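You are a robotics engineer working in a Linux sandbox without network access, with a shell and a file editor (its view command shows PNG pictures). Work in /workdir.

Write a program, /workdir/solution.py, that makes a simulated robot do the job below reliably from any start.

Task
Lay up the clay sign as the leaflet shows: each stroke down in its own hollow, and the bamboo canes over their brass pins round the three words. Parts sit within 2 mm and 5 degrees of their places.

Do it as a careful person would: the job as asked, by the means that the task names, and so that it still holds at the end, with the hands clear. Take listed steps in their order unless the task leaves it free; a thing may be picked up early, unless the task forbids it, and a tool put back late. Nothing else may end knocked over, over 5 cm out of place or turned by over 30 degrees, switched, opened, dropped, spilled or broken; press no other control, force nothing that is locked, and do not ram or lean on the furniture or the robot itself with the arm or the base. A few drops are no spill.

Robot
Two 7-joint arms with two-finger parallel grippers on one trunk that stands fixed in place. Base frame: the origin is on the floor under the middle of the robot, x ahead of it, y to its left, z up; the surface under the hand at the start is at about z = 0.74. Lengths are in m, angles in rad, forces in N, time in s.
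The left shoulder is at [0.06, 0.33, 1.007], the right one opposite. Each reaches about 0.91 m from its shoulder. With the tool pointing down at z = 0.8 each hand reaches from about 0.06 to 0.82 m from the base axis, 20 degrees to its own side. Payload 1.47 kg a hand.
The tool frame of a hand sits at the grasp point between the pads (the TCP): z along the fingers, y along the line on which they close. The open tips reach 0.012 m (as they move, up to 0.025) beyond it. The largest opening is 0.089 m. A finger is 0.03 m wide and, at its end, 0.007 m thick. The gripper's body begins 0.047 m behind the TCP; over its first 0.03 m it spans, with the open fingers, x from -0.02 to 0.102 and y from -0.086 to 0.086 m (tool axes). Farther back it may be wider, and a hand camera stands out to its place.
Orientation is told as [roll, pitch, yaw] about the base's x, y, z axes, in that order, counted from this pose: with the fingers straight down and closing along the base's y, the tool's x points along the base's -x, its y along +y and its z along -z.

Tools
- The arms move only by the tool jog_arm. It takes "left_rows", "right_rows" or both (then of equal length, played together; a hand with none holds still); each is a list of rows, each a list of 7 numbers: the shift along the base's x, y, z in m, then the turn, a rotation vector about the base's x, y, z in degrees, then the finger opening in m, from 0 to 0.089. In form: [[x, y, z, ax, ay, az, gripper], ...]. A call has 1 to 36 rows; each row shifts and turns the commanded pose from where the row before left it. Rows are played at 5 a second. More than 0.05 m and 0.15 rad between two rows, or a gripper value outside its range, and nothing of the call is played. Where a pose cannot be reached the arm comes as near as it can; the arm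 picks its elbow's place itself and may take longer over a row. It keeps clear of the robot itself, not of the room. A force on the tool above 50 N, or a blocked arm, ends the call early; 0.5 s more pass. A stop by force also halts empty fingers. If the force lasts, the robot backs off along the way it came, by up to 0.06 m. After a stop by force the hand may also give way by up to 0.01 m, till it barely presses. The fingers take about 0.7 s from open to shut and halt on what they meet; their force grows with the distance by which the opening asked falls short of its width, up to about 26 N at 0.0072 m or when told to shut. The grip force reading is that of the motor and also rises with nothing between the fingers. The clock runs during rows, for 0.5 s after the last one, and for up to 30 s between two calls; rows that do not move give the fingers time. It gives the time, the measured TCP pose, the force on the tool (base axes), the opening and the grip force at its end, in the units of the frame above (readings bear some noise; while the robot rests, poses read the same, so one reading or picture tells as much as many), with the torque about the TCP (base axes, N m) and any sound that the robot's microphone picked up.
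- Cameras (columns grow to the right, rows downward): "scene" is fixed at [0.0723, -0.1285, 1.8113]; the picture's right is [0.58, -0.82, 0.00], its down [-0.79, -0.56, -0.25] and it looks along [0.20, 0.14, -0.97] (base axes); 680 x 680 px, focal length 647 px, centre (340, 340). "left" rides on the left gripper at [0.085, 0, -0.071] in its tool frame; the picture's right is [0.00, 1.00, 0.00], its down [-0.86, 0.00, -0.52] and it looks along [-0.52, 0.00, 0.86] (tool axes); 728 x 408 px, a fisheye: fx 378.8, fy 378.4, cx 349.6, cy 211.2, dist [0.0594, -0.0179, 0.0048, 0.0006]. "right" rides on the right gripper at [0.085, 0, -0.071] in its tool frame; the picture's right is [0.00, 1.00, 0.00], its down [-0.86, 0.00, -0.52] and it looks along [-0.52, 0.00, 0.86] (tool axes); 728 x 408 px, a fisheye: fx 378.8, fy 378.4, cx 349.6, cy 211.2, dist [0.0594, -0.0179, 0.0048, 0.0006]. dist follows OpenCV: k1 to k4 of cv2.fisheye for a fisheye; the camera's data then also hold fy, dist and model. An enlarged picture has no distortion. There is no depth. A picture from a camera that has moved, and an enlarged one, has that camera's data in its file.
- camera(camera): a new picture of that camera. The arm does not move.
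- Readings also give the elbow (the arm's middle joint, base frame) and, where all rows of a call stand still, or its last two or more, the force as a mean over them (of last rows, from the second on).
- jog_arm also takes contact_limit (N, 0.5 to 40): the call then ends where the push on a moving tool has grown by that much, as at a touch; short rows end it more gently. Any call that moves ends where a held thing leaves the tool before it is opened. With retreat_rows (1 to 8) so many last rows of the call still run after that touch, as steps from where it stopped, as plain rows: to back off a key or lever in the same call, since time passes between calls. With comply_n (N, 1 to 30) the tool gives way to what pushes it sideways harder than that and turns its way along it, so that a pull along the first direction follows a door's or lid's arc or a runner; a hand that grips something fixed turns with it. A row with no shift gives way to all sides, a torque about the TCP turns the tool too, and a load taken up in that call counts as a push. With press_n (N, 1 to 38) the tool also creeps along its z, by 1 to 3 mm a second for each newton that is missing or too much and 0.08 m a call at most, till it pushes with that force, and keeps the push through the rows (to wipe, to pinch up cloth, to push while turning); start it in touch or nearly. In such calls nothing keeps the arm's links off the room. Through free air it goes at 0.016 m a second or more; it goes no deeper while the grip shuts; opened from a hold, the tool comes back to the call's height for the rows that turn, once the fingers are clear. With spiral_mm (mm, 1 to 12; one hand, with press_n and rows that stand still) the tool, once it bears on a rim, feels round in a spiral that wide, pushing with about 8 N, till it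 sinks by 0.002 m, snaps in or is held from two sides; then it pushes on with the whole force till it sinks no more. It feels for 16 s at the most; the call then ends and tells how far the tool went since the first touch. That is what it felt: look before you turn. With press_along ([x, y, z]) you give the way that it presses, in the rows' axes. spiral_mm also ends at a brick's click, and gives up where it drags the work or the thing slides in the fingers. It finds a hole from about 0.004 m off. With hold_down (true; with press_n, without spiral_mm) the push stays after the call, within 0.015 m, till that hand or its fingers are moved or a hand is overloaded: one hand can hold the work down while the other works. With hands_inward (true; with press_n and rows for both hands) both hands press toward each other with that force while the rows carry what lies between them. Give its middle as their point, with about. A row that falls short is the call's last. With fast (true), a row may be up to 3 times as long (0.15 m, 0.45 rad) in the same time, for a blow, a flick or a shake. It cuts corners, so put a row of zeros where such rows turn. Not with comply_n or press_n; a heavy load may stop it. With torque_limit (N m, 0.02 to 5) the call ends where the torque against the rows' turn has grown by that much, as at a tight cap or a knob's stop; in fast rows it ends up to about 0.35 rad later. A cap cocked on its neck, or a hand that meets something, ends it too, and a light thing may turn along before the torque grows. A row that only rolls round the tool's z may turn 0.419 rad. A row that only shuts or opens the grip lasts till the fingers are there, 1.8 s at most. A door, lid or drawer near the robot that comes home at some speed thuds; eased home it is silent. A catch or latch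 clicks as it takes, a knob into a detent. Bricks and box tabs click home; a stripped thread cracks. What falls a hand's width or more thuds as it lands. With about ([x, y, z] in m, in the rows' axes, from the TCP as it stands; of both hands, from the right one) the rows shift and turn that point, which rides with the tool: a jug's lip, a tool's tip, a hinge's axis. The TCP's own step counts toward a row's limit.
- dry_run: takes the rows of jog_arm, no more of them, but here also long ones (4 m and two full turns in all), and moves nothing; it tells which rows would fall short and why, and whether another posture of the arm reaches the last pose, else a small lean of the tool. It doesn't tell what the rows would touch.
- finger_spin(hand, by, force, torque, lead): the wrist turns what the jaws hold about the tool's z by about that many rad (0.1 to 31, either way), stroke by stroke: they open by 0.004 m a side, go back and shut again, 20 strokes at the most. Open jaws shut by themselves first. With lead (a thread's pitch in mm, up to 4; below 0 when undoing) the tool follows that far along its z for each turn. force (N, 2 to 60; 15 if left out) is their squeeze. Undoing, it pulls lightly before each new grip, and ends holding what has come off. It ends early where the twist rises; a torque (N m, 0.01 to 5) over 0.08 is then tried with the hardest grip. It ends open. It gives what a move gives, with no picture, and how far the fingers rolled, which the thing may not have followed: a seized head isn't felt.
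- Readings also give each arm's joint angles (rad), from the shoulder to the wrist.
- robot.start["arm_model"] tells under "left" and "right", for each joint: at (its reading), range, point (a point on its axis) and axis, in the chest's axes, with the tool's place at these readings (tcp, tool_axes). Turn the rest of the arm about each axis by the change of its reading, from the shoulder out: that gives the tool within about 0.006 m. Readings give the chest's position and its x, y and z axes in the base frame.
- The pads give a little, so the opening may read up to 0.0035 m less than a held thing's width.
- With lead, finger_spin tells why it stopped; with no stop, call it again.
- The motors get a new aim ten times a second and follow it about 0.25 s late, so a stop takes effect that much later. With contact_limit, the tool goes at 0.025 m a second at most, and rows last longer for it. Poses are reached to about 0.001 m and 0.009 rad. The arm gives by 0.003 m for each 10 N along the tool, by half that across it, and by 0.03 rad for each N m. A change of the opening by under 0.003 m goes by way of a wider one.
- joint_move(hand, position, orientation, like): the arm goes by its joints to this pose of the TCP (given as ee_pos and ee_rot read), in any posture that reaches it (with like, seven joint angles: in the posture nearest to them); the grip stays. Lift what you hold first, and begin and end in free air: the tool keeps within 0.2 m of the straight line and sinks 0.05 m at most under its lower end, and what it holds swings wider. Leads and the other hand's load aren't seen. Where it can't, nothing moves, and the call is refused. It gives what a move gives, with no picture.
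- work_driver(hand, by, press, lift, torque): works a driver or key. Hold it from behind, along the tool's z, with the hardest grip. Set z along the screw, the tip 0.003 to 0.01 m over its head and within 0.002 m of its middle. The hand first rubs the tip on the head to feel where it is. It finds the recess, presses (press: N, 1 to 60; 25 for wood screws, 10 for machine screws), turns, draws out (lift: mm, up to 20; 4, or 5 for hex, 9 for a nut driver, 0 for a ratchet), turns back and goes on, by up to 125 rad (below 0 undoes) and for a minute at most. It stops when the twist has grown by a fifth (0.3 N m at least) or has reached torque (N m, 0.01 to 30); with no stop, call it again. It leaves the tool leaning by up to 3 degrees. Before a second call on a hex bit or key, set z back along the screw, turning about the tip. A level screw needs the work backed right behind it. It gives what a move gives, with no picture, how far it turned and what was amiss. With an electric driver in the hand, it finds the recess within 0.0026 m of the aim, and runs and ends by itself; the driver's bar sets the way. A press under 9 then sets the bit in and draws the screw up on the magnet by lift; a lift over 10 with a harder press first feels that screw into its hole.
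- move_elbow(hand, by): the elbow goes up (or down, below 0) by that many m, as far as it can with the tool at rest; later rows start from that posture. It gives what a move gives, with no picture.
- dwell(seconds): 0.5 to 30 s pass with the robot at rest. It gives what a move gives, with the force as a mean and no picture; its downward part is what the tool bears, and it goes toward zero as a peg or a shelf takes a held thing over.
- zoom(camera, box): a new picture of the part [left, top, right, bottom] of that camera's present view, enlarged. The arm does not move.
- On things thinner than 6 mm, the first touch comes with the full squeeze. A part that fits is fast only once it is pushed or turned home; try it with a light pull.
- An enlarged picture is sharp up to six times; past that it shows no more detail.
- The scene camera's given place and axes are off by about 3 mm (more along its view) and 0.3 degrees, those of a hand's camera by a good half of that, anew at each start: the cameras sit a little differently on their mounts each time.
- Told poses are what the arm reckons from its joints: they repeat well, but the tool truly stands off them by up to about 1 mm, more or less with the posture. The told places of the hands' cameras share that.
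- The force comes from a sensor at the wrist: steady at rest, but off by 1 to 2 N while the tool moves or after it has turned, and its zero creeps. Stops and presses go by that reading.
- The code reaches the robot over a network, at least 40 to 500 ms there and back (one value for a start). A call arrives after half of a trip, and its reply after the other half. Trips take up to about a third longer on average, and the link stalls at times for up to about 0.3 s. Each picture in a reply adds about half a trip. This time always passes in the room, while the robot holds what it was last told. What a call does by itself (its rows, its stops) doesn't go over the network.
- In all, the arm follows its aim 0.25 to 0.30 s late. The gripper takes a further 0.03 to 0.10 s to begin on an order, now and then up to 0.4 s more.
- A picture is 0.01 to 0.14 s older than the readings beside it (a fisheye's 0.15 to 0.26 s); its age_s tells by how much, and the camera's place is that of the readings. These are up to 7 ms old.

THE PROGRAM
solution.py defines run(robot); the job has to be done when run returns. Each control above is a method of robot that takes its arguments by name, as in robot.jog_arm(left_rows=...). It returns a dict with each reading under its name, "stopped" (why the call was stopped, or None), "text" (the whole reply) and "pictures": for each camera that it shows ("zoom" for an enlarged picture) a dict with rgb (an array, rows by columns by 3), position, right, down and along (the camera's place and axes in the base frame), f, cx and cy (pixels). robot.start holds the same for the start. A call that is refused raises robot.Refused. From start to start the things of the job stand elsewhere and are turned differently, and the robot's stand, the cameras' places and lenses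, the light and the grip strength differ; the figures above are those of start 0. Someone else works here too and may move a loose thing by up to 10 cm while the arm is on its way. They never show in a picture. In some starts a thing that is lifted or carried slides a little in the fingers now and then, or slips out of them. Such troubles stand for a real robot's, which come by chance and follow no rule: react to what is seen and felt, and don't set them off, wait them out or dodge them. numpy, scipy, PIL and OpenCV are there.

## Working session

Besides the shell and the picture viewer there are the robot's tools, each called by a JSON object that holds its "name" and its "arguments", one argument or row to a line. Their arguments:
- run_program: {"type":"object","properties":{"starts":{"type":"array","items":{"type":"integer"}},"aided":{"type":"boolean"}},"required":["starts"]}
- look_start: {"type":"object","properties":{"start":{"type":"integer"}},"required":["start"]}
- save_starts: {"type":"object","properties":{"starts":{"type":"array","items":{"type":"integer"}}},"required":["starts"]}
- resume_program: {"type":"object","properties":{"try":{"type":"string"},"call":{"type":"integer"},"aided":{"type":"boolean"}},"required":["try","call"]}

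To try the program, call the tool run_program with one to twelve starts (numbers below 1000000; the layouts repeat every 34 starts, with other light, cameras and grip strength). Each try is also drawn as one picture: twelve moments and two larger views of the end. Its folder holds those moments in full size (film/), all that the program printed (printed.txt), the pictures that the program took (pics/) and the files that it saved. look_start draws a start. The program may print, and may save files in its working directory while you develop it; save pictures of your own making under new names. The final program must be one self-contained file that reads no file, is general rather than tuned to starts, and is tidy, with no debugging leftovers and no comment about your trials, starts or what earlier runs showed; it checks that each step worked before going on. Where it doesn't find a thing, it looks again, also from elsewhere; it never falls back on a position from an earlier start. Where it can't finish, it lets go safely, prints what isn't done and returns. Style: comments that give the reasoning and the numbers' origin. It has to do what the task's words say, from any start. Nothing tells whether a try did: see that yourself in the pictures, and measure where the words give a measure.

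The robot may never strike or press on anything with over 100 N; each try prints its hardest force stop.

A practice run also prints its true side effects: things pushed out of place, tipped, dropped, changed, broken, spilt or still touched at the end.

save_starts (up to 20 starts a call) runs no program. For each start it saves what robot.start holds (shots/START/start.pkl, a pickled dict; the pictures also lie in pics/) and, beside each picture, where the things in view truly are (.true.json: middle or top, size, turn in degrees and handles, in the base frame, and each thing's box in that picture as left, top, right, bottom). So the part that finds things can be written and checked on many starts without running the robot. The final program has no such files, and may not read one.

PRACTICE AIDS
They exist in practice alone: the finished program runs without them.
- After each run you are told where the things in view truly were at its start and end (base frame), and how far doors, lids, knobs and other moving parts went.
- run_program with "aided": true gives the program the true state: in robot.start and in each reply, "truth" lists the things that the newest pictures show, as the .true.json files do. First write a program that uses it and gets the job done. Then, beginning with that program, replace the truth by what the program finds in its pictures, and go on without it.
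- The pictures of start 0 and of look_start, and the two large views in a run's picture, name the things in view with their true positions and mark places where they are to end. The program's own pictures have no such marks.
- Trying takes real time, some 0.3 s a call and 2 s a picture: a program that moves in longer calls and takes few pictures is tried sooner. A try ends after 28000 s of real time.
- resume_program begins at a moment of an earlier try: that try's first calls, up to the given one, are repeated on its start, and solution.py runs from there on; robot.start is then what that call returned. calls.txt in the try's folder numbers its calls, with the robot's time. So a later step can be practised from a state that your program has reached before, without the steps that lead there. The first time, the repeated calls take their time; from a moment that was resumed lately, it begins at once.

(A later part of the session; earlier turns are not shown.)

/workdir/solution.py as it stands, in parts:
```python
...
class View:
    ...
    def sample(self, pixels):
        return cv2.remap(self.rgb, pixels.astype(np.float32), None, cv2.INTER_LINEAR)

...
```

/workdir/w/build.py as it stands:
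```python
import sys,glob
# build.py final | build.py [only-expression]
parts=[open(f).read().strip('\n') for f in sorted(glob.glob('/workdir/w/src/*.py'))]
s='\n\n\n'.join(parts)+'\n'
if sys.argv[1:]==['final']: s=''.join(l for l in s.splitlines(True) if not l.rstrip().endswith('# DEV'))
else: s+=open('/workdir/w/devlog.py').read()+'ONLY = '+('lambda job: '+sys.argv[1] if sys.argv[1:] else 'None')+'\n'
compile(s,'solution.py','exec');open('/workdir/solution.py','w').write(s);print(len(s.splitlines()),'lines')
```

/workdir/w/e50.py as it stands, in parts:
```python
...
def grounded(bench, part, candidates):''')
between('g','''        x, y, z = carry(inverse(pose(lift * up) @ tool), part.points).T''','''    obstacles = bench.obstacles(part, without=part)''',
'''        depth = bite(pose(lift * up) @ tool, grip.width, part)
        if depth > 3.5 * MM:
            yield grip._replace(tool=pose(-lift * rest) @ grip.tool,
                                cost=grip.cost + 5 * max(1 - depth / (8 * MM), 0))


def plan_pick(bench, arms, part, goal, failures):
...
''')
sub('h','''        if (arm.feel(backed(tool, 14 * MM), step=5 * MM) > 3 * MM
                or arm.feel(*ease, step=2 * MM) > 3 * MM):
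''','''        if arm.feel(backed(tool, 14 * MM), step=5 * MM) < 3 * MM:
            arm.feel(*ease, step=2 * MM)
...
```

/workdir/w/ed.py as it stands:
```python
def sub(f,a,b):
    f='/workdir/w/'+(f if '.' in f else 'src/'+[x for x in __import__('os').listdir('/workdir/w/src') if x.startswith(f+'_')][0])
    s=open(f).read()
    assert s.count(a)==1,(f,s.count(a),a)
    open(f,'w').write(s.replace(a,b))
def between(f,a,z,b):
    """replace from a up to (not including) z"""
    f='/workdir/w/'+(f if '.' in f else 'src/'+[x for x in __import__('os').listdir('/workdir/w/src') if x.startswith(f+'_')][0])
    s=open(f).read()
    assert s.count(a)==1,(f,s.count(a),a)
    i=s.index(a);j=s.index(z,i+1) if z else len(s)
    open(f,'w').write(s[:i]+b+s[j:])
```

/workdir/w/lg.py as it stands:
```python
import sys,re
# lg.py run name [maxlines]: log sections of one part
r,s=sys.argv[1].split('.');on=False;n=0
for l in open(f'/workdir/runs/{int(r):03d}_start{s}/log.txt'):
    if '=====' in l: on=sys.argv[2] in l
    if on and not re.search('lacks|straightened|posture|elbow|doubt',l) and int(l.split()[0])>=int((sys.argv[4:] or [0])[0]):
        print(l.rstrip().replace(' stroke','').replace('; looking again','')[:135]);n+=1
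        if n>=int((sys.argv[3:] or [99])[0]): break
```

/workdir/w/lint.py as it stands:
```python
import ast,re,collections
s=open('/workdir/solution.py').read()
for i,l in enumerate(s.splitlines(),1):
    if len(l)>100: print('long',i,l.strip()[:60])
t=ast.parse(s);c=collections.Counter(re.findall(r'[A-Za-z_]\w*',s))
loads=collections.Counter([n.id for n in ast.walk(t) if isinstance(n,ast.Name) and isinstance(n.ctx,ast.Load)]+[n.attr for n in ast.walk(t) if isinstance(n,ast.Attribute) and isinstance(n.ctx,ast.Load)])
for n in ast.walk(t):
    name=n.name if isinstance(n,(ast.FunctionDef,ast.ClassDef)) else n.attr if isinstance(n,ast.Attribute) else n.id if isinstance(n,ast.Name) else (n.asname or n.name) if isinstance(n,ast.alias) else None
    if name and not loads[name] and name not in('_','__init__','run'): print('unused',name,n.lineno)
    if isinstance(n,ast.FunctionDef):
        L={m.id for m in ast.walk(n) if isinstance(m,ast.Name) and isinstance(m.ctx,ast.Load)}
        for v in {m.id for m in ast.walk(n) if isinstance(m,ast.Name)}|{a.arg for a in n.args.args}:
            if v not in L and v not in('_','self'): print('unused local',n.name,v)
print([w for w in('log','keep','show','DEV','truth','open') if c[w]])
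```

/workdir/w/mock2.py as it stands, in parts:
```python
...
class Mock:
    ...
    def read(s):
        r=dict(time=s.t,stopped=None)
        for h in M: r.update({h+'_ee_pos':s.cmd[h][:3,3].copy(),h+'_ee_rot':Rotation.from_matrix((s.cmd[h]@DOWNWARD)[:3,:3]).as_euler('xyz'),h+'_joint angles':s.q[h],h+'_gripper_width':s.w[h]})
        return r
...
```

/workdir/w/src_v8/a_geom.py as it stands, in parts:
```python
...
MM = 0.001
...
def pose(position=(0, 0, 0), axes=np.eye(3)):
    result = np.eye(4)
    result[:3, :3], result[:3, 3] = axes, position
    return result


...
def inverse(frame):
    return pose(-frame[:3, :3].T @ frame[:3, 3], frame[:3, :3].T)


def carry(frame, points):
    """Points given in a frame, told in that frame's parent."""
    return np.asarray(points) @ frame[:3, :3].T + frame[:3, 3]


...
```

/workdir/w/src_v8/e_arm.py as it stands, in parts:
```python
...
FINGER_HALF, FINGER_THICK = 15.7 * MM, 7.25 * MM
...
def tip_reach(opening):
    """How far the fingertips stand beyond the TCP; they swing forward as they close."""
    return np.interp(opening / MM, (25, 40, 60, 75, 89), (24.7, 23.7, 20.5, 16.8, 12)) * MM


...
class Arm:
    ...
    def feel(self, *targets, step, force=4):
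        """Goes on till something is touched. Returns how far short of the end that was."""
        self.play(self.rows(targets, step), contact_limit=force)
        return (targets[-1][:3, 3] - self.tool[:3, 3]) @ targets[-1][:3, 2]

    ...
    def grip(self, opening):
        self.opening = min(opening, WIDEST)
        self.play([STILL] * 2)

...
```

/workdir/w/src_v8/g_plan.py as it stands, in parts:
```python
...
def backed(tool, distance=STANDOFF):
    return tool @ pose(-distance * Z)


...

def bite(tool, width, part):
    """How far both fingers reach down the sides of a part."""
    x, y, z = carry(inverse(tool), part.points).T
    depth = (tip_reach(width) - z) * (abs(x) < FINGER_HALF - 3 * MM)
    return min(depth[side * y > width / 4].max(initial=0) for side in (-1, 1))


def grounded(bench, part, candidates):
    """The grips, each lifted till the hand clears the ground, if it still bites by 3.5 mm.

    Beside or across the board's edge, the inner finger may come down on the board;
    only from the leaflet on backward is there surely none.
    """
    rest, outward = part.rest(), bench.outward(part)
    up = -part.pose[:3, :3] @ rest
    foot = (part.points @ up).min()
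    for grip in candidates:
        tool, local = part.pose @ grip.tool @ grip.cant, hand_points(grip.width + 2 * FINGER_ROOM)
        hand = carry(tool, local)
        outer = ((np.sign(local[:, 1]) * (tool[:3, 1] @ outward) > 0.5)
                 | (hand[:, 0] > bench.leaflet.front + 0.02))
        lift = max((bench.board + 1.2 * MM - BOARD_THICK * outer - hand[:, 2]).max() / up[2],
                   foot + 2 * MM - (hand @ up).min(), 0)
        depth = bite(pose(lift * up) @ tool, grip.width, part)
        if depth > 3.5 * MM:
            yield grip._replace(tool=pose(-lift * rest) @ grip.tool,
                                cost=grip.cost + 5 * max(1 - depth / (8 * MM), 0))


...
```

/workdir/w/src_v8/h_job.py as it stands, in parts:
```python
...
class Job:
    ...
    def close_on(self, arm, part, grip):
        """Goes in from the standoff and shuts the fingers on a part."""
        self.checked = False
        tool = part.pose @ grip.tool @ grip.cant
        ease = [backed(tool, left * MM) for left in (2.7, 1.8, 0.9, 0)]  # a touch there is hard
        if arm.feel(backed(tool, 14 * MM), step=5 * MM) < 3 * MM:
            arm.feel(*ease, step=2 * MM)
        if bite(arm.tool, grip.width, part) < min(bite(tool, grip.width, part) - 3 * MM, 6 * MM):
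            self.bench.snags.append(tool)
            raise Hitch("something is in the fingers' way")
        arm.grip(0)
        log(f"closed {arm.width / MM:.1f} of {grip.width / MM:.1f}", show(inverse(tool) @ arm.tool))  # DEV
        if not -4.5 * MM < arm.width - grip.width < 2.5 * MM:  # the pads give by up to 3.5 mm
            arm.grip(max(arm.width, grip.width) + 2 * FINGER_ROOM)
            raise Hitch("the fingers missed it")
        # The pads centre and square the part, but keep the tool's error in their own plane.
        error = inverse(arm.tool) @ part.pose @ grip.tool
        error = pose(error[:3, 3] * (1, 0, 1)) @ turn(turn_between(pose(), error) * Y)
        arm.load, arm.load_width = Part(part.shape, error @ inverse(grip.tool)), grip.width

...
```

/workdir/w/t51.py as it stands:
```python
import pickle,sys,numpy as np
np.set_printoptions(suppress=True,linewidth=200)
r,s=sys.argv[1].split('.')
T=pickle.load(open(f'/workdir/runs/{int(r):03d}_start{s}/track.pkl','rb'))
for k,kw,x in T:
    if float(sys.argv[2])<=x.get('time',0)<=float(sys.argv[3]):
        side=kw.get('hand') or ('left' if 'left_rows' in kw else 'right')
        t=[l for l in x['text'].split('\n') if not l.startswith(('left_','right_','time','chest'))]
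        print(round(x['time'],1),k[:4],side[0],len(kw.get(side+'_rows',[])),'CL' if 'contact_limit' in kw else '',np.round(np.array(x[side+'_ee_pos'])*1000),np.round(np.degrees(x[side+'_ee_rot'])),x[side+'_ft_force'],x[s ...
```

View /workdir/w/m.png

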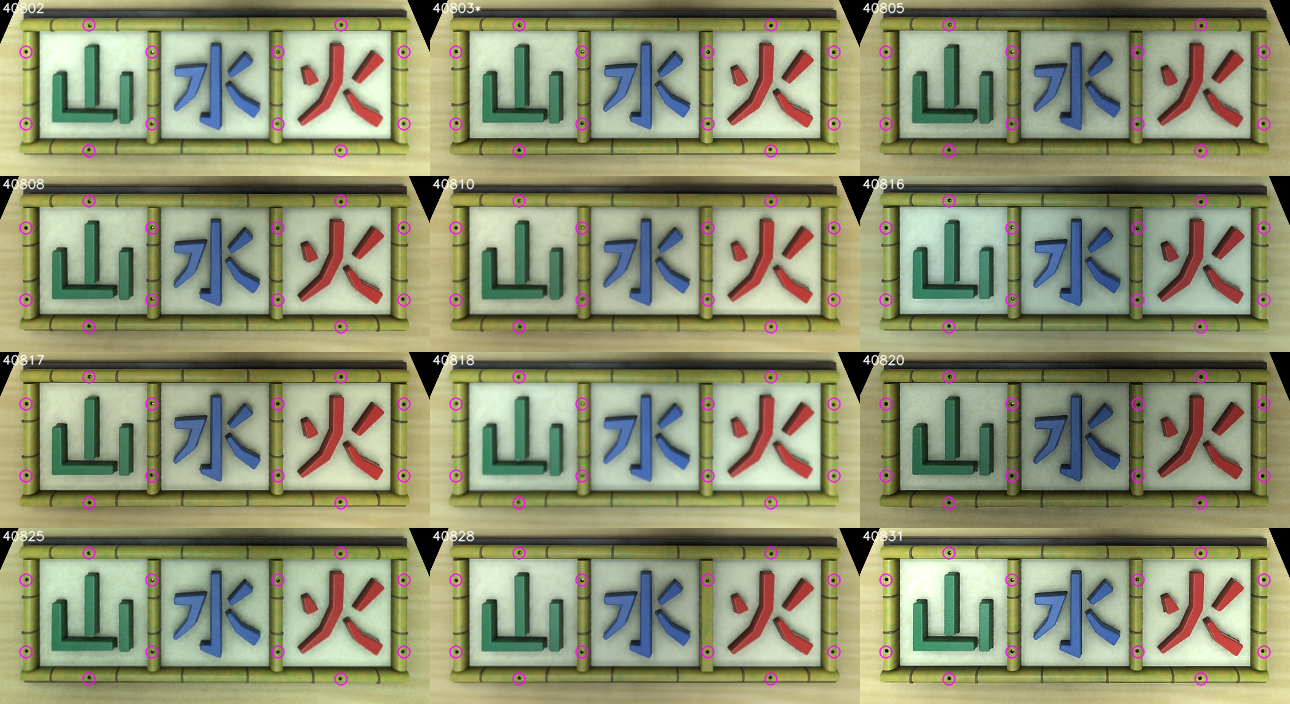

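```bash
cd /workdir/w; python lg.py 24.40816 'short cane' 70 600 | grep -v -E 'sight|in place|tap|neighbour' | head -20; python t51.py 24.40816 630 720 | grep -E '9 CL' | cut -c1-80; python lg.py 24.40810 'curved blue' 20;  awk '$1>=610' ../runs/024_start40803/log.txt | grep -v -E 'straightened|posture|elbow' | cut -c1-110
```

```text
607 ===== short cane try 0
619 inspect 0.92 free 2.7/0.5 flat 2.8 by 4  [291.4 176.3 754.6 0 0 -87.6]  #97
619 plan right w12.0 c0.58 spin154 [-22.2 0 21.2 0 0 0]
626 inspect 0.91 free 3.4/0.4 flat 3.3 by 0  [291.4 176.5 754.3 0 0 -87.6]  #99
626 plan right w12.0 c0.20 TIGHT spin153 [0 0 21.2 0 0 0]
633 inspect 0.94 free 2.6/0.2 flat 2.5 by 0  [291.5 176.4 754.4 0 0 -87.6]  #101
633 plan right w12.0 c0.20 TIGHT spin153 [0 0 21.2 0 0 0]
640 !!! short cane: something is in the fingers' way
649 ===== short cane try 1
664 inspect 0.93 free 2.8/0.3 flat 2.7 by 2  [291.4 176.4 754.1 0 0 -87.6]  #105
664 plan right w12.0 c0.69 spin154 [-27.7 0 21.2 0 0 0]
670 inspect 0.94 free 2.8/0.5 flat 2.8 by 0  [291.4 176.5 754.4 0 0 -87.6]  #107
670 plan right w12.0 c0.69 spin154 [-27.7 0 21.2 0 0 0]
678 !!! short cane: something is in the fingers' way
687 ===== short cane try 2
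698 inspect 0.94 free 2.7/0.6 flat 2.6 by 2  [291.7 175.4 753.6 0 0 92.5]  #111
698 plan left w12.0 c1.09 TIGHT spin63 [49.9 0 21.2 0 0 -180]
706 closed 12.5 of 12.0 [0.1 0 -0.1 -0.1 -0.1 -0.2]
725 ===== short cane try 0
737 inspect 0.77 ROLLED 33.6 free 8.0/10.2 flat 8.4 by 33  [347.1 -231.1 745.1 90 0 33.1]  #115
639.7 jog_ r 9 CL [291. 177. 778.] [  1.   0. -87.] [-0.2, 0.0, 3.3] 0.0165 [ 0.
678.0 jog_ r 9 CL [290. 204. 778.] [  0.   0. -87.] [-0.6, -0.6, 3.3] 0.0205 [ 1
704.4 jog_ l 9 CL [290. 225. 775.] [ -0.   0. -88.] [-0.2, -0.2, 0.1] 0.0165 [-0
182 ===== curved blue try 0
187 inspect 0.83 free 4.9/1.6 flat 5.2 by 3  [261.9 365.6 753.8 0 0 17.7]  #50
187 plan left w13.4 c1.69 spin197 [19.9 -13.2 23.2 0 0 153]
191 inspect 0.79 free 6.8/0.9 flat 6.9 by 0  [261.7 365.6 753.4 0 0 17.6]  #52
191 plan left w13.4 c1.69 spin197 [19.9 -13.2 23.2 0 0 153]
198 closed 13.9 of 13.4 [0.3 -0.5 -0.5 -0.2 -0.1 0.2]
203 sight s1.00/247 p0.83/23 36.0 5.3 SLID moved [5.8 -0.1 0.6 0 -0.8 -0.4]  #53
208 tap  short 2.5 [0.2 -0.2 -2.5 0.2 -0.1 0]
213 in place? curved blue p0.88/50 gap 3.2 #54
213 !!! curved blue: it doesn't seem to lie right
213 ===== curved blue try 1
222 inspect 0.83 free 4.7/7.9 flat 15.7 by 4  [455.3 83 763.6 -4.8 -6.3 -87.5]  #56
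222 plan left w13.4 c1.07 spin286 [6.6 -4.7 23.2 0 0 142.9]
228 closed 13.9 of 13.4 [-0.2 0.2 -0.4 -0.1 -0.1 -0.2]
231 sight s0.94/277 p0.95/44 3.5 2.8 moved [0.4 -0.1 0 0 0 0.1]  #58
236 tap  short 0.4 [-0.4 -0.5 -0.4 -0.1 -0.1 0]
241 in place? curved blue p0.82/62 gap 0.7 #59
616 in place? angled green stroke p0.91/93 gap 2.8 #110
616 in place? short green stroke p0.93/56 gap 1.6 #110
616 in place? angled blue stroke p0.76/95 gap 1.5 #110
616 in place? hooked blue stroke p0.97/145 gap 2.1 #110
616 in place? curved blue stroke p0.70/70 gap 2.3 #110
616 in place? short blue stroke p0.66/59 gap 1.3 #110
616 in place? long red stroke p0.98/95 gap 1.3 #110
616 in place? short cane p0.85/148 gap 1.8 #110
616 in place? long cane p0.70/450 gap 0.6 #110
616 ===== angled green stroke try 0
622 inspect 0.94 free 2.0/0.4 flat 1.9 by 2  [453.7 252 760.2 0 0 -90.2]  #112
622 accepted
622 ===== hooked blue stroke try 0
630 neighbour curved blue stroke 0.85/137 [0 1.7 -0.5]
630 inspect 0.88 free 3.9/1.1 flat 3.1 by 2  [472.8 109.4 760.8 0 0 -89.6]  #115
630 accepted
630 ===== curved blue stroke try 0
641 inspect 0.83 free 5.1/0.8 flat 5.2 by 2  [459.7 80.4 760.1 0 0 -90.8]  #118
641 accepted
645 !!! real 715 cpu 58 pictures 119
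645 !!! The sign is laid up.
```

```bash
cd /workdir/w; cat > e52.py <<'E'
from ed import *
between('g','def bite(tool, width, part):','def grounded(','')
sub('g','''        depth = bite(pose(lift * up) @ tool, grip.width, part)
        if depth > 3.5 * MM:
            yield grip._replace(tool=pose(-lift * rest) @ grip.tool,
                                cost=grip.cost + 5 * max(1 - depth / (8 * MM), 0))
''','''        x, y, z = carry(inverse(pose(lift * up) @ tool), part.points).T
        depth = (tip_reach(grip.width) - z) * (abs(x) < FINGER_HALF - 3 * MM)
        bite = min(depth[side * y > grip.width / 4].max(initial=0) for side in (-1, 1))
        if bite > 3.5 * MM:
            yield grip._replace(tool=pose(-lift * rest) @ grip.tool,
                                cost=grip.cost + 5 * max(1 - bite / (8 * MM), 0))
''')
sub('h','''        if arm.feel(backed(tool, 14 * MM), step=5 * MM) < 3 * MM:
            arm.feel(*ease, step=2 * MM)
        if bite(arm.tool, grip.width, part) < min(bite(tool, grip.width, part) - 3 * MM, 6 * MM):
''','''        if (arm.feel(backed(tool, 14 * MM), step=5 * MM) > 3 * MM
                or arm.feel(*ease, step=2 * MM) > 4 * MM):  # half the bite still holds
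''')
E
python e52.py && python build.py final && python lint.py; diff -r src_v7 src | grep -c '^[<>]'; cat src/c_view.py src/d_find.py
```

```text
2069 lines
['log', 'keep', 'show']
60

# ---------------------------------------------------------------------------
# Pictures
# ---------------------------------------------------------------------------

def colour_score(rgb, colour):
    """Above zero where a pixel, balanced so that the wood is grey, has the colour.

    Ratios of the channels are used because they hold in shadow too. Each limit
    lies halfway between the backgrounds and the palest sheen of the colour.
    """
    red, green, blue = np.moveaxis(np.log(rgb + 4), -1, 0)
    warm, cool = red - green, blue - green
    if colour == "red":
        return warm - 0.28
    if colour == "green":
        return np.minimum(-warm - 0.22, 0.42 - cool)
    if colour == "blue":
        return cool - 0.45
    if colour == "bamboo":
        return np.minimum(-cool - 1.3 * warm - 0.17, warm + 0.25)
    if colour == "white":
        return np.minimum(cool - 0.17, green - np.log(70))
    return np.log(70) - green  # the black fingers


# Channel weights that are near zero on the backgrounds and, being linear, have
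# their steepest slope exactly on a blurred edge.
CONTRAST = {"red": (1, -1, 0), "green": (-1, 1, 0), "blue": (0, -1, 1),
            "bamboo": (-0.5, 1.5, -1), "black": (0, -1, 0)}


# A solid that spoils the sight lines that meet it within `depth` times their length.
Screen = namedtuple("Screen", "pose solid depth", defaults=[1])


def told_pose(picture):
    axes = np.array([picture[axis] for axis in ("right", "down", "along")]).T
    return pose(picture["position"], Rotation.from_matrix(axes).as_matrix())


class View:
    """A picture, balanced to the colour of the wood, with its camera's pose."""

    def __init__(self, picture, frame, wood=(1, 1, 1)):
        self.pose = frame
        self.rgb = picture["rgb"] / np.float32(wood)
        self.size = np.array(self.rgb.shape[1::-1])
        self.focal = np.array([picture["f"], picture.get("fy", picture["f"])])
        self.bend = picture.get("dist") if picture.get("model") == "fisheye" else None
        self.centre = np.array([picture["cx"], picture["cy"]]) - 0.5  # to array indices
        self.screens = []

    @property
    def eye(self):
        return self.pose[:3, 3]

    def project(self, points):
        local = carry(inverse(self.pose), points)
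        if self.bend is None:
            scale = 1 / np.maximum(local[..., 2], 1e-6)
        else:
            radius = np.maximum(length(local[..., :2]), 1e-9)
            slant = np.arctan2(radius, local[..., 2])
            scale = slant * np.polyval([*self.bend[::-1], 1], slant ** 2) / radius
        return local[..., :2] * scale[..., None] * self.focal + self.centre

    def nearer(self, frame, rise):
        """A pose shifted along the line of sight till it is so much higher."""
        sight = self.eye - frame[:3, 3]
        return pose(sight * rise / sight[2]) @ frame

    def holds(self, pixels):
        return ((pixels >= 1) & (pixels <= self.size - 2)).all(-1)

    def behind(self, screens):
        view = copy(self)
        view.screens = self.screens + list(screens)
        return view

    def shows(self, points):
        """Whether the points are in the picture and not screened."""
        seen = self.holds(self.project(points))
        for frame, solid, depth in self.screens:
            back = inverse(frame)
            seen &= solid.entry(carry(back, self.eye), carry(back, points)) >= depth
        return seen

    def sample(self, pixels):
        return cv2.remap(self.rgb, pixels.astype(np.float32), None, cv2.INTER_LINEAR)

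    def profiles(self, points, normals, reach):
        """Colours along the normals to `reach` either way, but 5 pixels at least.

        Returns the offsets in metres, the colours, and which lie in the picture.
        """
        pixels = self.project(points)
        slope = (self.project(points + 0.1 * MM * normals) - pixels) / (0.1 * MM)
        offsets = np.maximum(reach, 5 / length(slope))[:, None] * np.linspace(-1, 1, 41)
        grid = pixels[:, None] + offsets[..., None] * slope[:, None]
        return offsets, self.sample(grid), self.holds(grid)


def peak_offset(offsets, values, near, span):
    """The offset of each row's highest value within `span` samples of `near`."""
    rows, columns = np.arange(len(values)), np.arange(values.shape[1])
    best = np.where(abs(columns - near[:, None]) <= span, values, -np.inf).argmax(1)
    best = np.clip(best, 1, values.shape[1] - 2)
    before, top, after = (values[rows, best + shift] for shift in (-1, 0, 1))
    between = 0.5 * (after - before) / np.maximum(2 * top - before - after, 1e-6)
    return offsets[rows, best] + np.clip(between, -1, 1) * (offsets[:, 1] - offsets[:, 0])


def falling(values):
    return -gaussian_filter1d(values, 1.2, axis=1, order=1, mode="nearest")


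def colour_gaps(view, points, normals, colour, reach):
    """How far out along each normal the colour ends; NaN where it doesn't within reach."""
    if not len(points):
        return np.zeros(0)
    offsets, rgb, valid = view.profiles(points, normals, reach)
    inside = gaussian_filter1d(colour_score(rgb, colour), 1, axis=1) > 0
    leaves = inside[:, :-1] & ~inside[:, 1:] & valid[:, :-1] & np.roll(valid, -2, 1)[:, :-1]
    nearest = np.where(leaves, abs(offsets[:, :-1]), np.inf).argmin(1)
    gaps = peak_offset(offsets, falling(rgb @ CONTRAST[colour]), nearest, 3)
    return np.where(leaves.any(1), gaps, np.nan)


def dark_gaps(view, points, normals, reach):
    """How far out along each normal it gets darker, which profiles are whole, and the
    colours on both sides. Where a rim's wall shows there are two steps; the rim is the first.
    """
    if not len(points):
        return np.zeros(0), np.zeros(0, bool), np.zeros((2, 0, 3))
    offsets, rgb, valid = view.profiles(points, normals, reach)
    drop = falling(rgb.mean(2))
    strong = (drop > 0.5 * drop.max(1, keepdims=True)) & (drop >= np.roll(drop, -1, 1))
    first = strong.argmax(1)
    sides = rgb[np.arange(len(first)), np.clip([first - 6, first + 6], 0, 40)]
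    good = (first > 1) & (first < 39) & (sides[1].mean(1) < 0.88 * sides[0].mean(1))
    return np.where(good, peak_offset(offsets, drop, first, 1), np.nan), valid.all(1), sides


def outline_gaps(shape, frame, view, reach):
    """A shape's outline points and normals, and how far out the picture has each.

    A flank seen at under 25 degrees may mirror the ground instead of showing
    its colour, so there the colour may end at its foot or at its top.
    """
    eye = carry(inverse(frame), view.eye)
    points, normals = shape.outline(eye)
    up = np.sign(eye[2]) * Z
    facing = (unit(eye - points) * unit(normals * (1, 1, 0))).sum(1)
    grazed = (normals @ up < -0.005) & (facing < np.sin(25 * DEG))
    tops = carry(frame, points + shape.flank * grazed[:, None] * up)
    points, normals = carry(frame, points), normals @ frame[:3, :3].T
    seen = view.shows(points)
    points, tops, normals = points[seen], tops[seen], normals[seen]
    gaps, top_gaps = (colour_gaps(view, at, normals, shape.colour, reach) for at in (points, tops))
    higher = np.isnan(gaps) | (abs(top_gaps) < abs(gaps))
    return np.where(higher[:, None], tops, points), normals, np.where(higher, top_gaps, gaps)


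def ring_gaps(shape, frame, view, reach):
    """The same for the edges of a cane's dark rings, which fix it lengthwise.

    A ring is 1.5 mm wide and stands 0.5 mm proud, so it hides its far foot.
    """
    eye = carry(inverse(frame), view.eye)
    middles, outward = np.tile(shape.rings, (2, 1)), np.tile(shape.ring_normals, (2, 1))
    inward = np.repeat([X, -X], len(shape.rings), axis=0)
    sight = unit(middles - eye)
    far_side = sight[:, :1] * inward[:, :1] < 0
    points = middles - 0.75 * MM * inward + 0.5 * MM * outward * far_side
    normals = unit(np.cross(np.cross(inward, outward), sight)) @ frame[:3, :3].T
    points = carry(frame, points)
    seen = view.shows(points) & ((sight * outward).sum(1) < -0.35)
    return points[seen], normals[seen], colour_gaps(view, points[seen], normals[seen],
                                                    shape.colour, reach)


def sighted(edges, frame, view):
    """Those points of some edges (points, outward normals, tangents) that a view shows."""
    points = carry(frame, edges[0])
    seen = view.shows(points)
    outward, along = (vectors[seen] @ frame[:3, :3].T for vectors in edges[1:])
    normals = unit(np.cross(along, points[seen] - view.eye))
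    return points[seen], normals * np.sign((normals * outward).sum(1))[:, None]


def hole_gaps(shape, frame, view, reach):
    """The same for the rims of a cane's holes, which tell which side is up."""
    facing = unit(carry(inverse(frame), view.eye) - shape.holes[0])[:, 2] > 0.45
    points, normals = sighted([column[facing] for column in shape.holes], frame, view)
    return points, normals, dark_gaps(view, points, normals, min(reach, 2 * MM))[0]


def part_gaps(shape, frame, view, reach):
    kinds = [outline_gaps] + [ring_gaps, hole_gaps] * isinstance(shape, Cane)
    found = [gaps_of(shape, frame, view, reach) for gaps_of in kinds]
    return [np.concatenate(column) for column in zip(*found)]


def edge_gaps(edges, colour, play, frame, view, reach):
    """The same for given edges of a colour, which may be off by some play."""
    points, normals = sighted(edges, frame, view)
    return points, normals, colour_gaps(view, points, normals, colour, reach + play)


def rim_gaps(rims, frame, view, reach):
    """The same for rims of the sign's white tiles and of their hollows."""
    points, normals = sighted(rims, frame, view)
    gaps, free, sides = dark_gaps(view, points, normals, reach)
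    for colour in COLOURS:  # a part in front of the rim says nothing about it
        free &= (colour_score(sides, colour) < 0).all(0)
    return points[free], normals[free], gaps[free]


class Fit:
    """A pose brought to agree with the edges in some views.

    Each kind of edge is a pair: gaps_of(frame, view, reach) measures it, and it is
    good to a third of a pixel and to a blur. The search narrows from `reach` to half
    a millimetre. `spread` (m, rad; along and about `axes`) is how far the pose may be
    from `prior`, and `slack` how far the earlier cameras may be off the last.
    """

    def __init__(self, kinds, prior, views, reach, spread, slack=0.0, axes=np.eye(3)):
        frame, shifts = prior, np.zeros((len(views), 3))
        weights = np.diag(np.r_[np.broadcast_to(spread[0], 3), np.broadcast_to(spread[1], 3),
                                [slack] * (shifts.size - 3), [0] * 3, 0.06 * MM].clip(1e-6) ** -2)
        both = np.kron(np.eye(2), axes)
        weights[:6, :6] = both @ weights[:6, :6] @ both.T
        reaches = [reach]
        while reaches[-1] > 0.5 * MM:
            reaches.append(max(0.65 * reaches[-1], 0.5 * MM))
        for reach in [reach] + reaches + reaches[-1:]:
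            rows, gaps, grain = [], [], []
            for (index, view), (gaps_of, blur) in product(enumerate(views), kinds):
                shifted = pose(shifts[index]) @ frame
                points, normals, gap = gaps_of(shifted, view, reach)
                row = np.zeros((len(gap), len(weights)))
                row[:, :6] = np.c_[normals, np.cross(points - shifted[:3, 3], normals)]
                row[:, 6 + 3 * index:9 + 3 * index] = normals
                row[:, -1] = 1  # all edges may seem a little too far out or in
                rows.append(row)
                gaps.append(gap)
                grain.append(blur + 0.3 * length(points - view.eye) / view.focal[0])
            rows, gaps, grain = np.vstack(rows), np.concatenate(gaps), np.concatenate(grain)
            off = np.r_[frame[:3, 3] - prior[:3, 3], turn_between(prior, frame), shifts.ravel(), 0]
            step = self.solve(rows, gaps, grain, (reach - 0.5 * MM) / 3, weights, off)
            frame = pose(step[:3]) @ turn(step[3:6], frame[:3, 3]) @ frame
            shifts += step[6:-1].reshape(-1, 3)
        misses = np.nan_to_num(abs(gaps - rows @ step) / grain, nan=np.inf)
        self.pose = frame
        self.swell = step[-1]  # DEV
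        self.count = len(gaps)
        self.agreement = np.mean(misses < 3) if self.count >= 12 else 0.0
        self.misfit = np.mean(np.minimum(misses, 6) ** 2) if self.count >= 12 else 36.0

    @staticmethod
    def solve(rows, gaps, grain, tolerance, weights, off):
        """One robust least-squares step. Some eight neighbouring points err alike."""
        found = np.isfinite(gaps)
        rows, gaps, grain = rows[found], gaps[found], grain[found]
        step = np.zeros(len(weights))
        for widen in (6, 3, 1.5, 1):
            miss = (gaps - rows @ step) / (widen * (2 * grain + tolerance))
            trust = 1 / (8 * (grain + tolerance / 4) ** 2 * (1 + miss ** 2) ** 2)
            step = np.linalg.solve(rows.T * trust @ rows + weights,
                                   rows.T @ (trust * gaps) - weights @ off)
        return step


def fit_part(shape, frame, views, reach, blur=SHARP, **options):
    return Fit([(partial(part_gaps, shape), blur)], frame, views, reach, **options)


def fit_sign(frame, laid, view, reach, **options):
    """By the rims that the laid parts leave in sight, and by those parts' upper outlines."""
    solids = [Screen(frame @ part.pose, piece) for part in laid for piece in part.shape.pieces]
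    bare = view.behind(solids).shows(carry(frame, RIMS[0] + STROKE_PLAY / 2 * RIMS[1]))
    kinds = [(partial(rim_gaps, [column[bare] for column in RIMS]), SHARP)]
    for part in laid:
        shape, eye = part.shape, carry(inverse(frame @ part.pose), view.eye)
        points, normals = (column[::round(RIM_SPACING / shape.spacing)]
                           for column in shape.outline(eye))
        others = [Screen(frame @ other.pose, shell, np.inf)
                  for other in laid if other is not part for shell in other.shape.shells]
        free = view.behind(others).shows(carry(frame @ part.pose, points)) & (points[:, 2] > 0)
        if free.any():
            ways = np.array([normals, np.cross(normals, points - eye)]) @ part.pose[:3, :3].T
            edges = carry(part.pose, points[free]), *ways[:, free]
            kinds.append((partial(edge_gaps, edges, shape.colour, STROKE_PLAY), STROKE_PLAY / 2))
    return Fit(kinds, frame, [view], reach, **options)

# ---------------------------------------------------------------------------
# Finding things without knowing where they are
# ---------------------------------------------------------------------------

class Chart:
    """A view redrawn as a map of the level plane through `middle`: x across, y down."""

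    def __init__(self, view, middle, half, step):
        self.eye, self.step = view.eye, step
        self.corner = middle - np.r_[np.broadcast_to(half, 2), 0]
        columns, rows = np.rint(2 * (middle - self.corner)[:2] / step).astype(int) + 1
        points = self.corner + step * np.dstack(np.meshgrid(range(columns), range(rows), [0]))
        pixels, sparse = view.project(points), points[::4, ::4]
        self.rgb = view.sample(pixels)
        seen = np.float32(view.shows(sparse.reshape(-1, 3)).reshape(sparse.shape[:2]))
        self.seen = view.holds(pixels) & (cv2.resize(seen, (columns, rows)) > 0.99)

    def place(self, cell):
        return self.corner + self.step * np.r_[cell, 0]

    def shadow(self, shape, frame):
        """The convex polygons, in cells, that a shape covers as seen from the eye."""
        polygons = []
        for piece in shape.pieces:
            sight = carry(frame, piece.points) - self.eye
            hits = self.eye + sight * (self.corner[2] - self.eye[2]) / sight[:, 2:]
            polygons.append(cv2.convexHull(np.float32((hits - self.corner)[:, :2] / self.step)))
        return polygons

    def coloured(self, colour):
        """Where the colour is; gaps as narrow as a cane's rings and holes are closed."""
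        mask = np.uint8(colour_score(cv2.GaussianBlur(self.rgb, (3, 3), 0), colour) > 0)
        return self.seen & (cv2.morphologyEx(mask, cv2.MORPH_CLOSE, self.disc(2.5 * MM)) > 0)

    def disc(self, radius):
        width = 2 * round(radius / self.step) + 1
        return cv2.getStructuringElement(cv2.MORPH_ELLIPSE, (width, width))


def fill(polygons, size, corner=0):
    mask = np.zeros(size, np.uint8)
    for polygon in polygons:
        cv2.fillConvexPoly(mask, np.int32(16 * (polygon - corner)), 1, shift=4)
    return mask


def stencil(polygons):
    """The smallest mask that holds the polygons, and its corner."""
    cells = np.vstack(polygons)[:, 0]
    corner = np.floor(cells.min(0)) - 1
    return fill(polygons, (cells.max(0) - corner + 3).astype(int)[::-1], corner), corner


def edge_headings(mask):
    """The headings of a mask's straight edges, longest first."""
    contours, _ = cv2.findContours(np.uint8(mask), cv2.RETR_EXTERNAL, cv2.CHAIN_APPROX_NONE)
    polygons = [cv2.approxPolyDP(contour, 2, True)[:, 0] for contour in contours]
    edges = np.vstack([np.roll(polygon, 1, 0) - polygon for polygon in polygons])
    headings = []
    for x, y in edges[np.argsort(-length(edges))]:
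        if all(abs(np.sin(np.arctan2(y, x) - other)) > 0.07 for other in headings):
            headings.append(np.arctan2(y, x))
    return headings


def guesses(chart, patch, colour):
    """(shape, pose) of the ways in which a part could cover a coloured patch, best first.

    Only those turns are tried that lay the part's longest edge along an edge of the patch.
    """
    votes = np.float32(patch) - (chart.seen & ~chart.coloured(colour))
    middle = pose(chart.place(np.argwhere(patch).mean(0)[::-1]))
    headings = edge_headings(patch)[:4]
    found = []
    for shape in (shape for shape in SHAPES if shape.colour == colour):
        for rest in (turn(aligning(rest, -Z)) for rest in shape.rests):
            plan = [cv2.convexHull(np.float32(carry(rest, piece.points)[:, :2] / (0.5 * MM)))
                    for piece in shape.pieces]
            yaws = np.array(headings) - edge_headings(stencil(plan)[0])[0]
            for yaw in np.r_[yaws, yaws + np.pi]:
                frame = middle @ turn(yaw * Z) @ rest
                mask, corner = stencil(chart.shadow(shape, frame))
                if np.less(mask.shape, votes.shape).all():
                    scores = cv2.matchTemplate(votes, np.float32(mask), cv2.TM_CCORR)
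                    _, score, _, cell = cv2.minMaxLoc(scores)
                    shift = chart.place(cell) - chart.place(corner)
                    found.append((score, shape, pose(shift) @ frame))
    found.sort(key=lambda guess: -guess[0])
    distinct = []
    for score, shape, frame in found:
        if score > 0.75 * found[0][0] and not any(
                shape is other and shape.apart(frame, place)[1] < 12 * DEG
                for other, place in distinct):
            distinct.append((shape, frame))
    return distinct


def wood_colour(chart):
    """The colour of the bench, which is the warmer half of what a hand's camera has in view."""
    rgb = chart.rgb[chart.seen & (chart.rgb[..., 1] > 60) & (chart.rgb.max(2) < 250)]
    order = np.argsort(rgb[:, 0] / (rgb[:, 2] + 1))
    wood = np.median(rgb[order[len(order) // 2:]], axis=0)
    return wood / wood[1]


def search_sign(view, middle, laid):
    """The sign's pose if it is in the view, by its three bright squares in a dark frame.

    Both long sides must be dark, or the bench's edge would do as well.
    """
    chart = Chart(view, middle, 0.6, 4 * MM)
    bright = np.log(chart.rgb[..., 2] + 10)
    bright = np.float32(chart.seen * (bright - np.median(bright[chart.seen])))
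    halves = [rectangle(SIGN_HALF * (1, 0.5), SIGN_HALF * (0, y)) for y in (-0.5, 0.5)]
    found = []
    for yaw in np.arange(0, 180, 3) * DEG:
        polygons = [carry(turn(yaw * Z), at_height(outline, 0))[:, None, :2] / chart.step
                    for outline in halves + SQUARES]
        plate, corner = stencil(polygons)
        tiles = fill(polygons[2:], plate.shape, corner)
        sides = [fill([half], plate.shape, corner) > tiles for half in polygons[:2]]
        scores = [cv2.matchTemplate(bright, np.float32(tiles / tiles.sum() - side / side.sum()),
                                    cv2.TM_CCORR) for side in sides]
        _, score, _, cell = cv2.minMaxLoc(np.minimum(*scores))
        found.append((score, pose(chart.place(cell - corner) - TILE_TOP * Z) @ turn(yaw * Z)))
    guess = max(found, key=lambda candidate: candidate[0])[1]
    search_sign.fits = []  # DEV
    for parts, yaw in product((laid, []), (0, np.pi)):  # the parts may have come off
        fit = fit_sign(guess @ turn(yaw * Z), parts, view, 6 * MM,
                       spread=(0.02, (0.005, 0.005, 0.1)))
        search_sign.fits.append(fit)  # DEV
        if fit.agreement > 0.75 and fit.count > 0.4 * len(RIMS[0]):
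            return fit.pose
    return None
```

```bash
cd /workdir/w; rm -rf src_v8; cp -r src src_v8; python build.py final; python lint.py; cp ../solution.py solution_v8.py; grep -n -i -E '\bDEV\b|truth|open\(|pickle|\btrial|start [0-9]|earlier run|TODO|log\(' ../solution.py | grep -v 'np.log' ; grep -n 'print(' ../solution.py; python -c "
import ast;ast.parse(open('/workdir/solution.py').read())
import random;r=random.Random(2312);s=r.sample(range(50000,999999),12);print(s,[x%34 for x in s])"; tail -62 ../solution.py
```

```text
2069 lines
['log', 'keep', 'show']
1019:        print(f"The {self.side} camera keeps its told place: its fingers can't be made out.")
2005:                print(f"{goal.shape.name}: {hitch}; looking again")
2065:        print(f"Stopped: {hitch}")
2069:    print("Not in place: " + ", ".join(missing) if missing else "The sign is laid up.")
[813557, 803235, 842378, 902458, 543565, 59490, 613076, 865684, 342819, 153977, 398582, 467015] [5, 19, 28, 30, 7, 24, 22, 10, 31, 25, 0, 25]
            if goal in self.bench.laid:
                return

    def check(self):
        """Looks at the whole sign once more; what isn't in its place is no longer laid."""
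        bench = self.bench
        arm, view = self.look_out(bench.sign[:3, 3], [0, np.pi], height=0.22)
        if not (bench.follow_sign(view) or bench.locate_sign(view)):
            raise Hitch("the sign can't be made out")
        view = arm.zoom(carry(bench.sign, at_height(rectangle(SIGN_HALF), 0)), 5 * MM)
        bench.follow_sign(view)
        for goal in bench.laid:
            if not self.in_place(view, goal):
                bench.doubt(goal)
        self.checked = True

    def complete(self, goals):
        """Works at some goals, in order, till a look at the whole sign finds them reached."""
        for _ in range(4):
            for goal in goals:
                if goal not in self.bench.laid:
                    self.bring(goal)
            if self.checked and all(goal in self.bench.laid for goal in goals):
                return
            self.free_hands()
            self.check()

    def work(self):
        for arm in self.arms:
            view = arm.picture()
            arm.wood = wood_colour(Chart(view, np.array([0.5, 0, TABLE]), 0.4, 4 * MM))
            arm.calibrate()
            arm.straighten()
        self.find_sign()
        self.bench.measure_leaflet(self.look_out(self.bench.sign[:3, 3] + 0.05 * X, [0])[1])
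        self.search(SHAPES)
        with suppress(Hitch):  # if the strokes can't be looked over now, they will be at the end
            self.complete(self.bench.goals[:len(STROKES)])
        self.complete(self.bench.goals)

    def withdraw(self):
        """Leaves nothing in the hands, and the hands clear of the bench."""
        with suppress(Hitch):
            self.free_hands()
        for arm in self.arms:
            if arm.load:
                with suppress(Hitch):
                    self.lower(arm)
            with suppress(Hitch):
                self.park(arm)


def run(robot):
    job = Job(robot)
    try:
        job.work()
    except Hitch as hitch:
        print(f"Stopped: {hitch}")
    finally:
        job.withdraw()
    missing = [goal.shape.name for goal in job.bench.goals if goal not in job.bench.laid]
    print("Not in place: " + ", ".join(missing) if missing else "The sign is laid up.")
```

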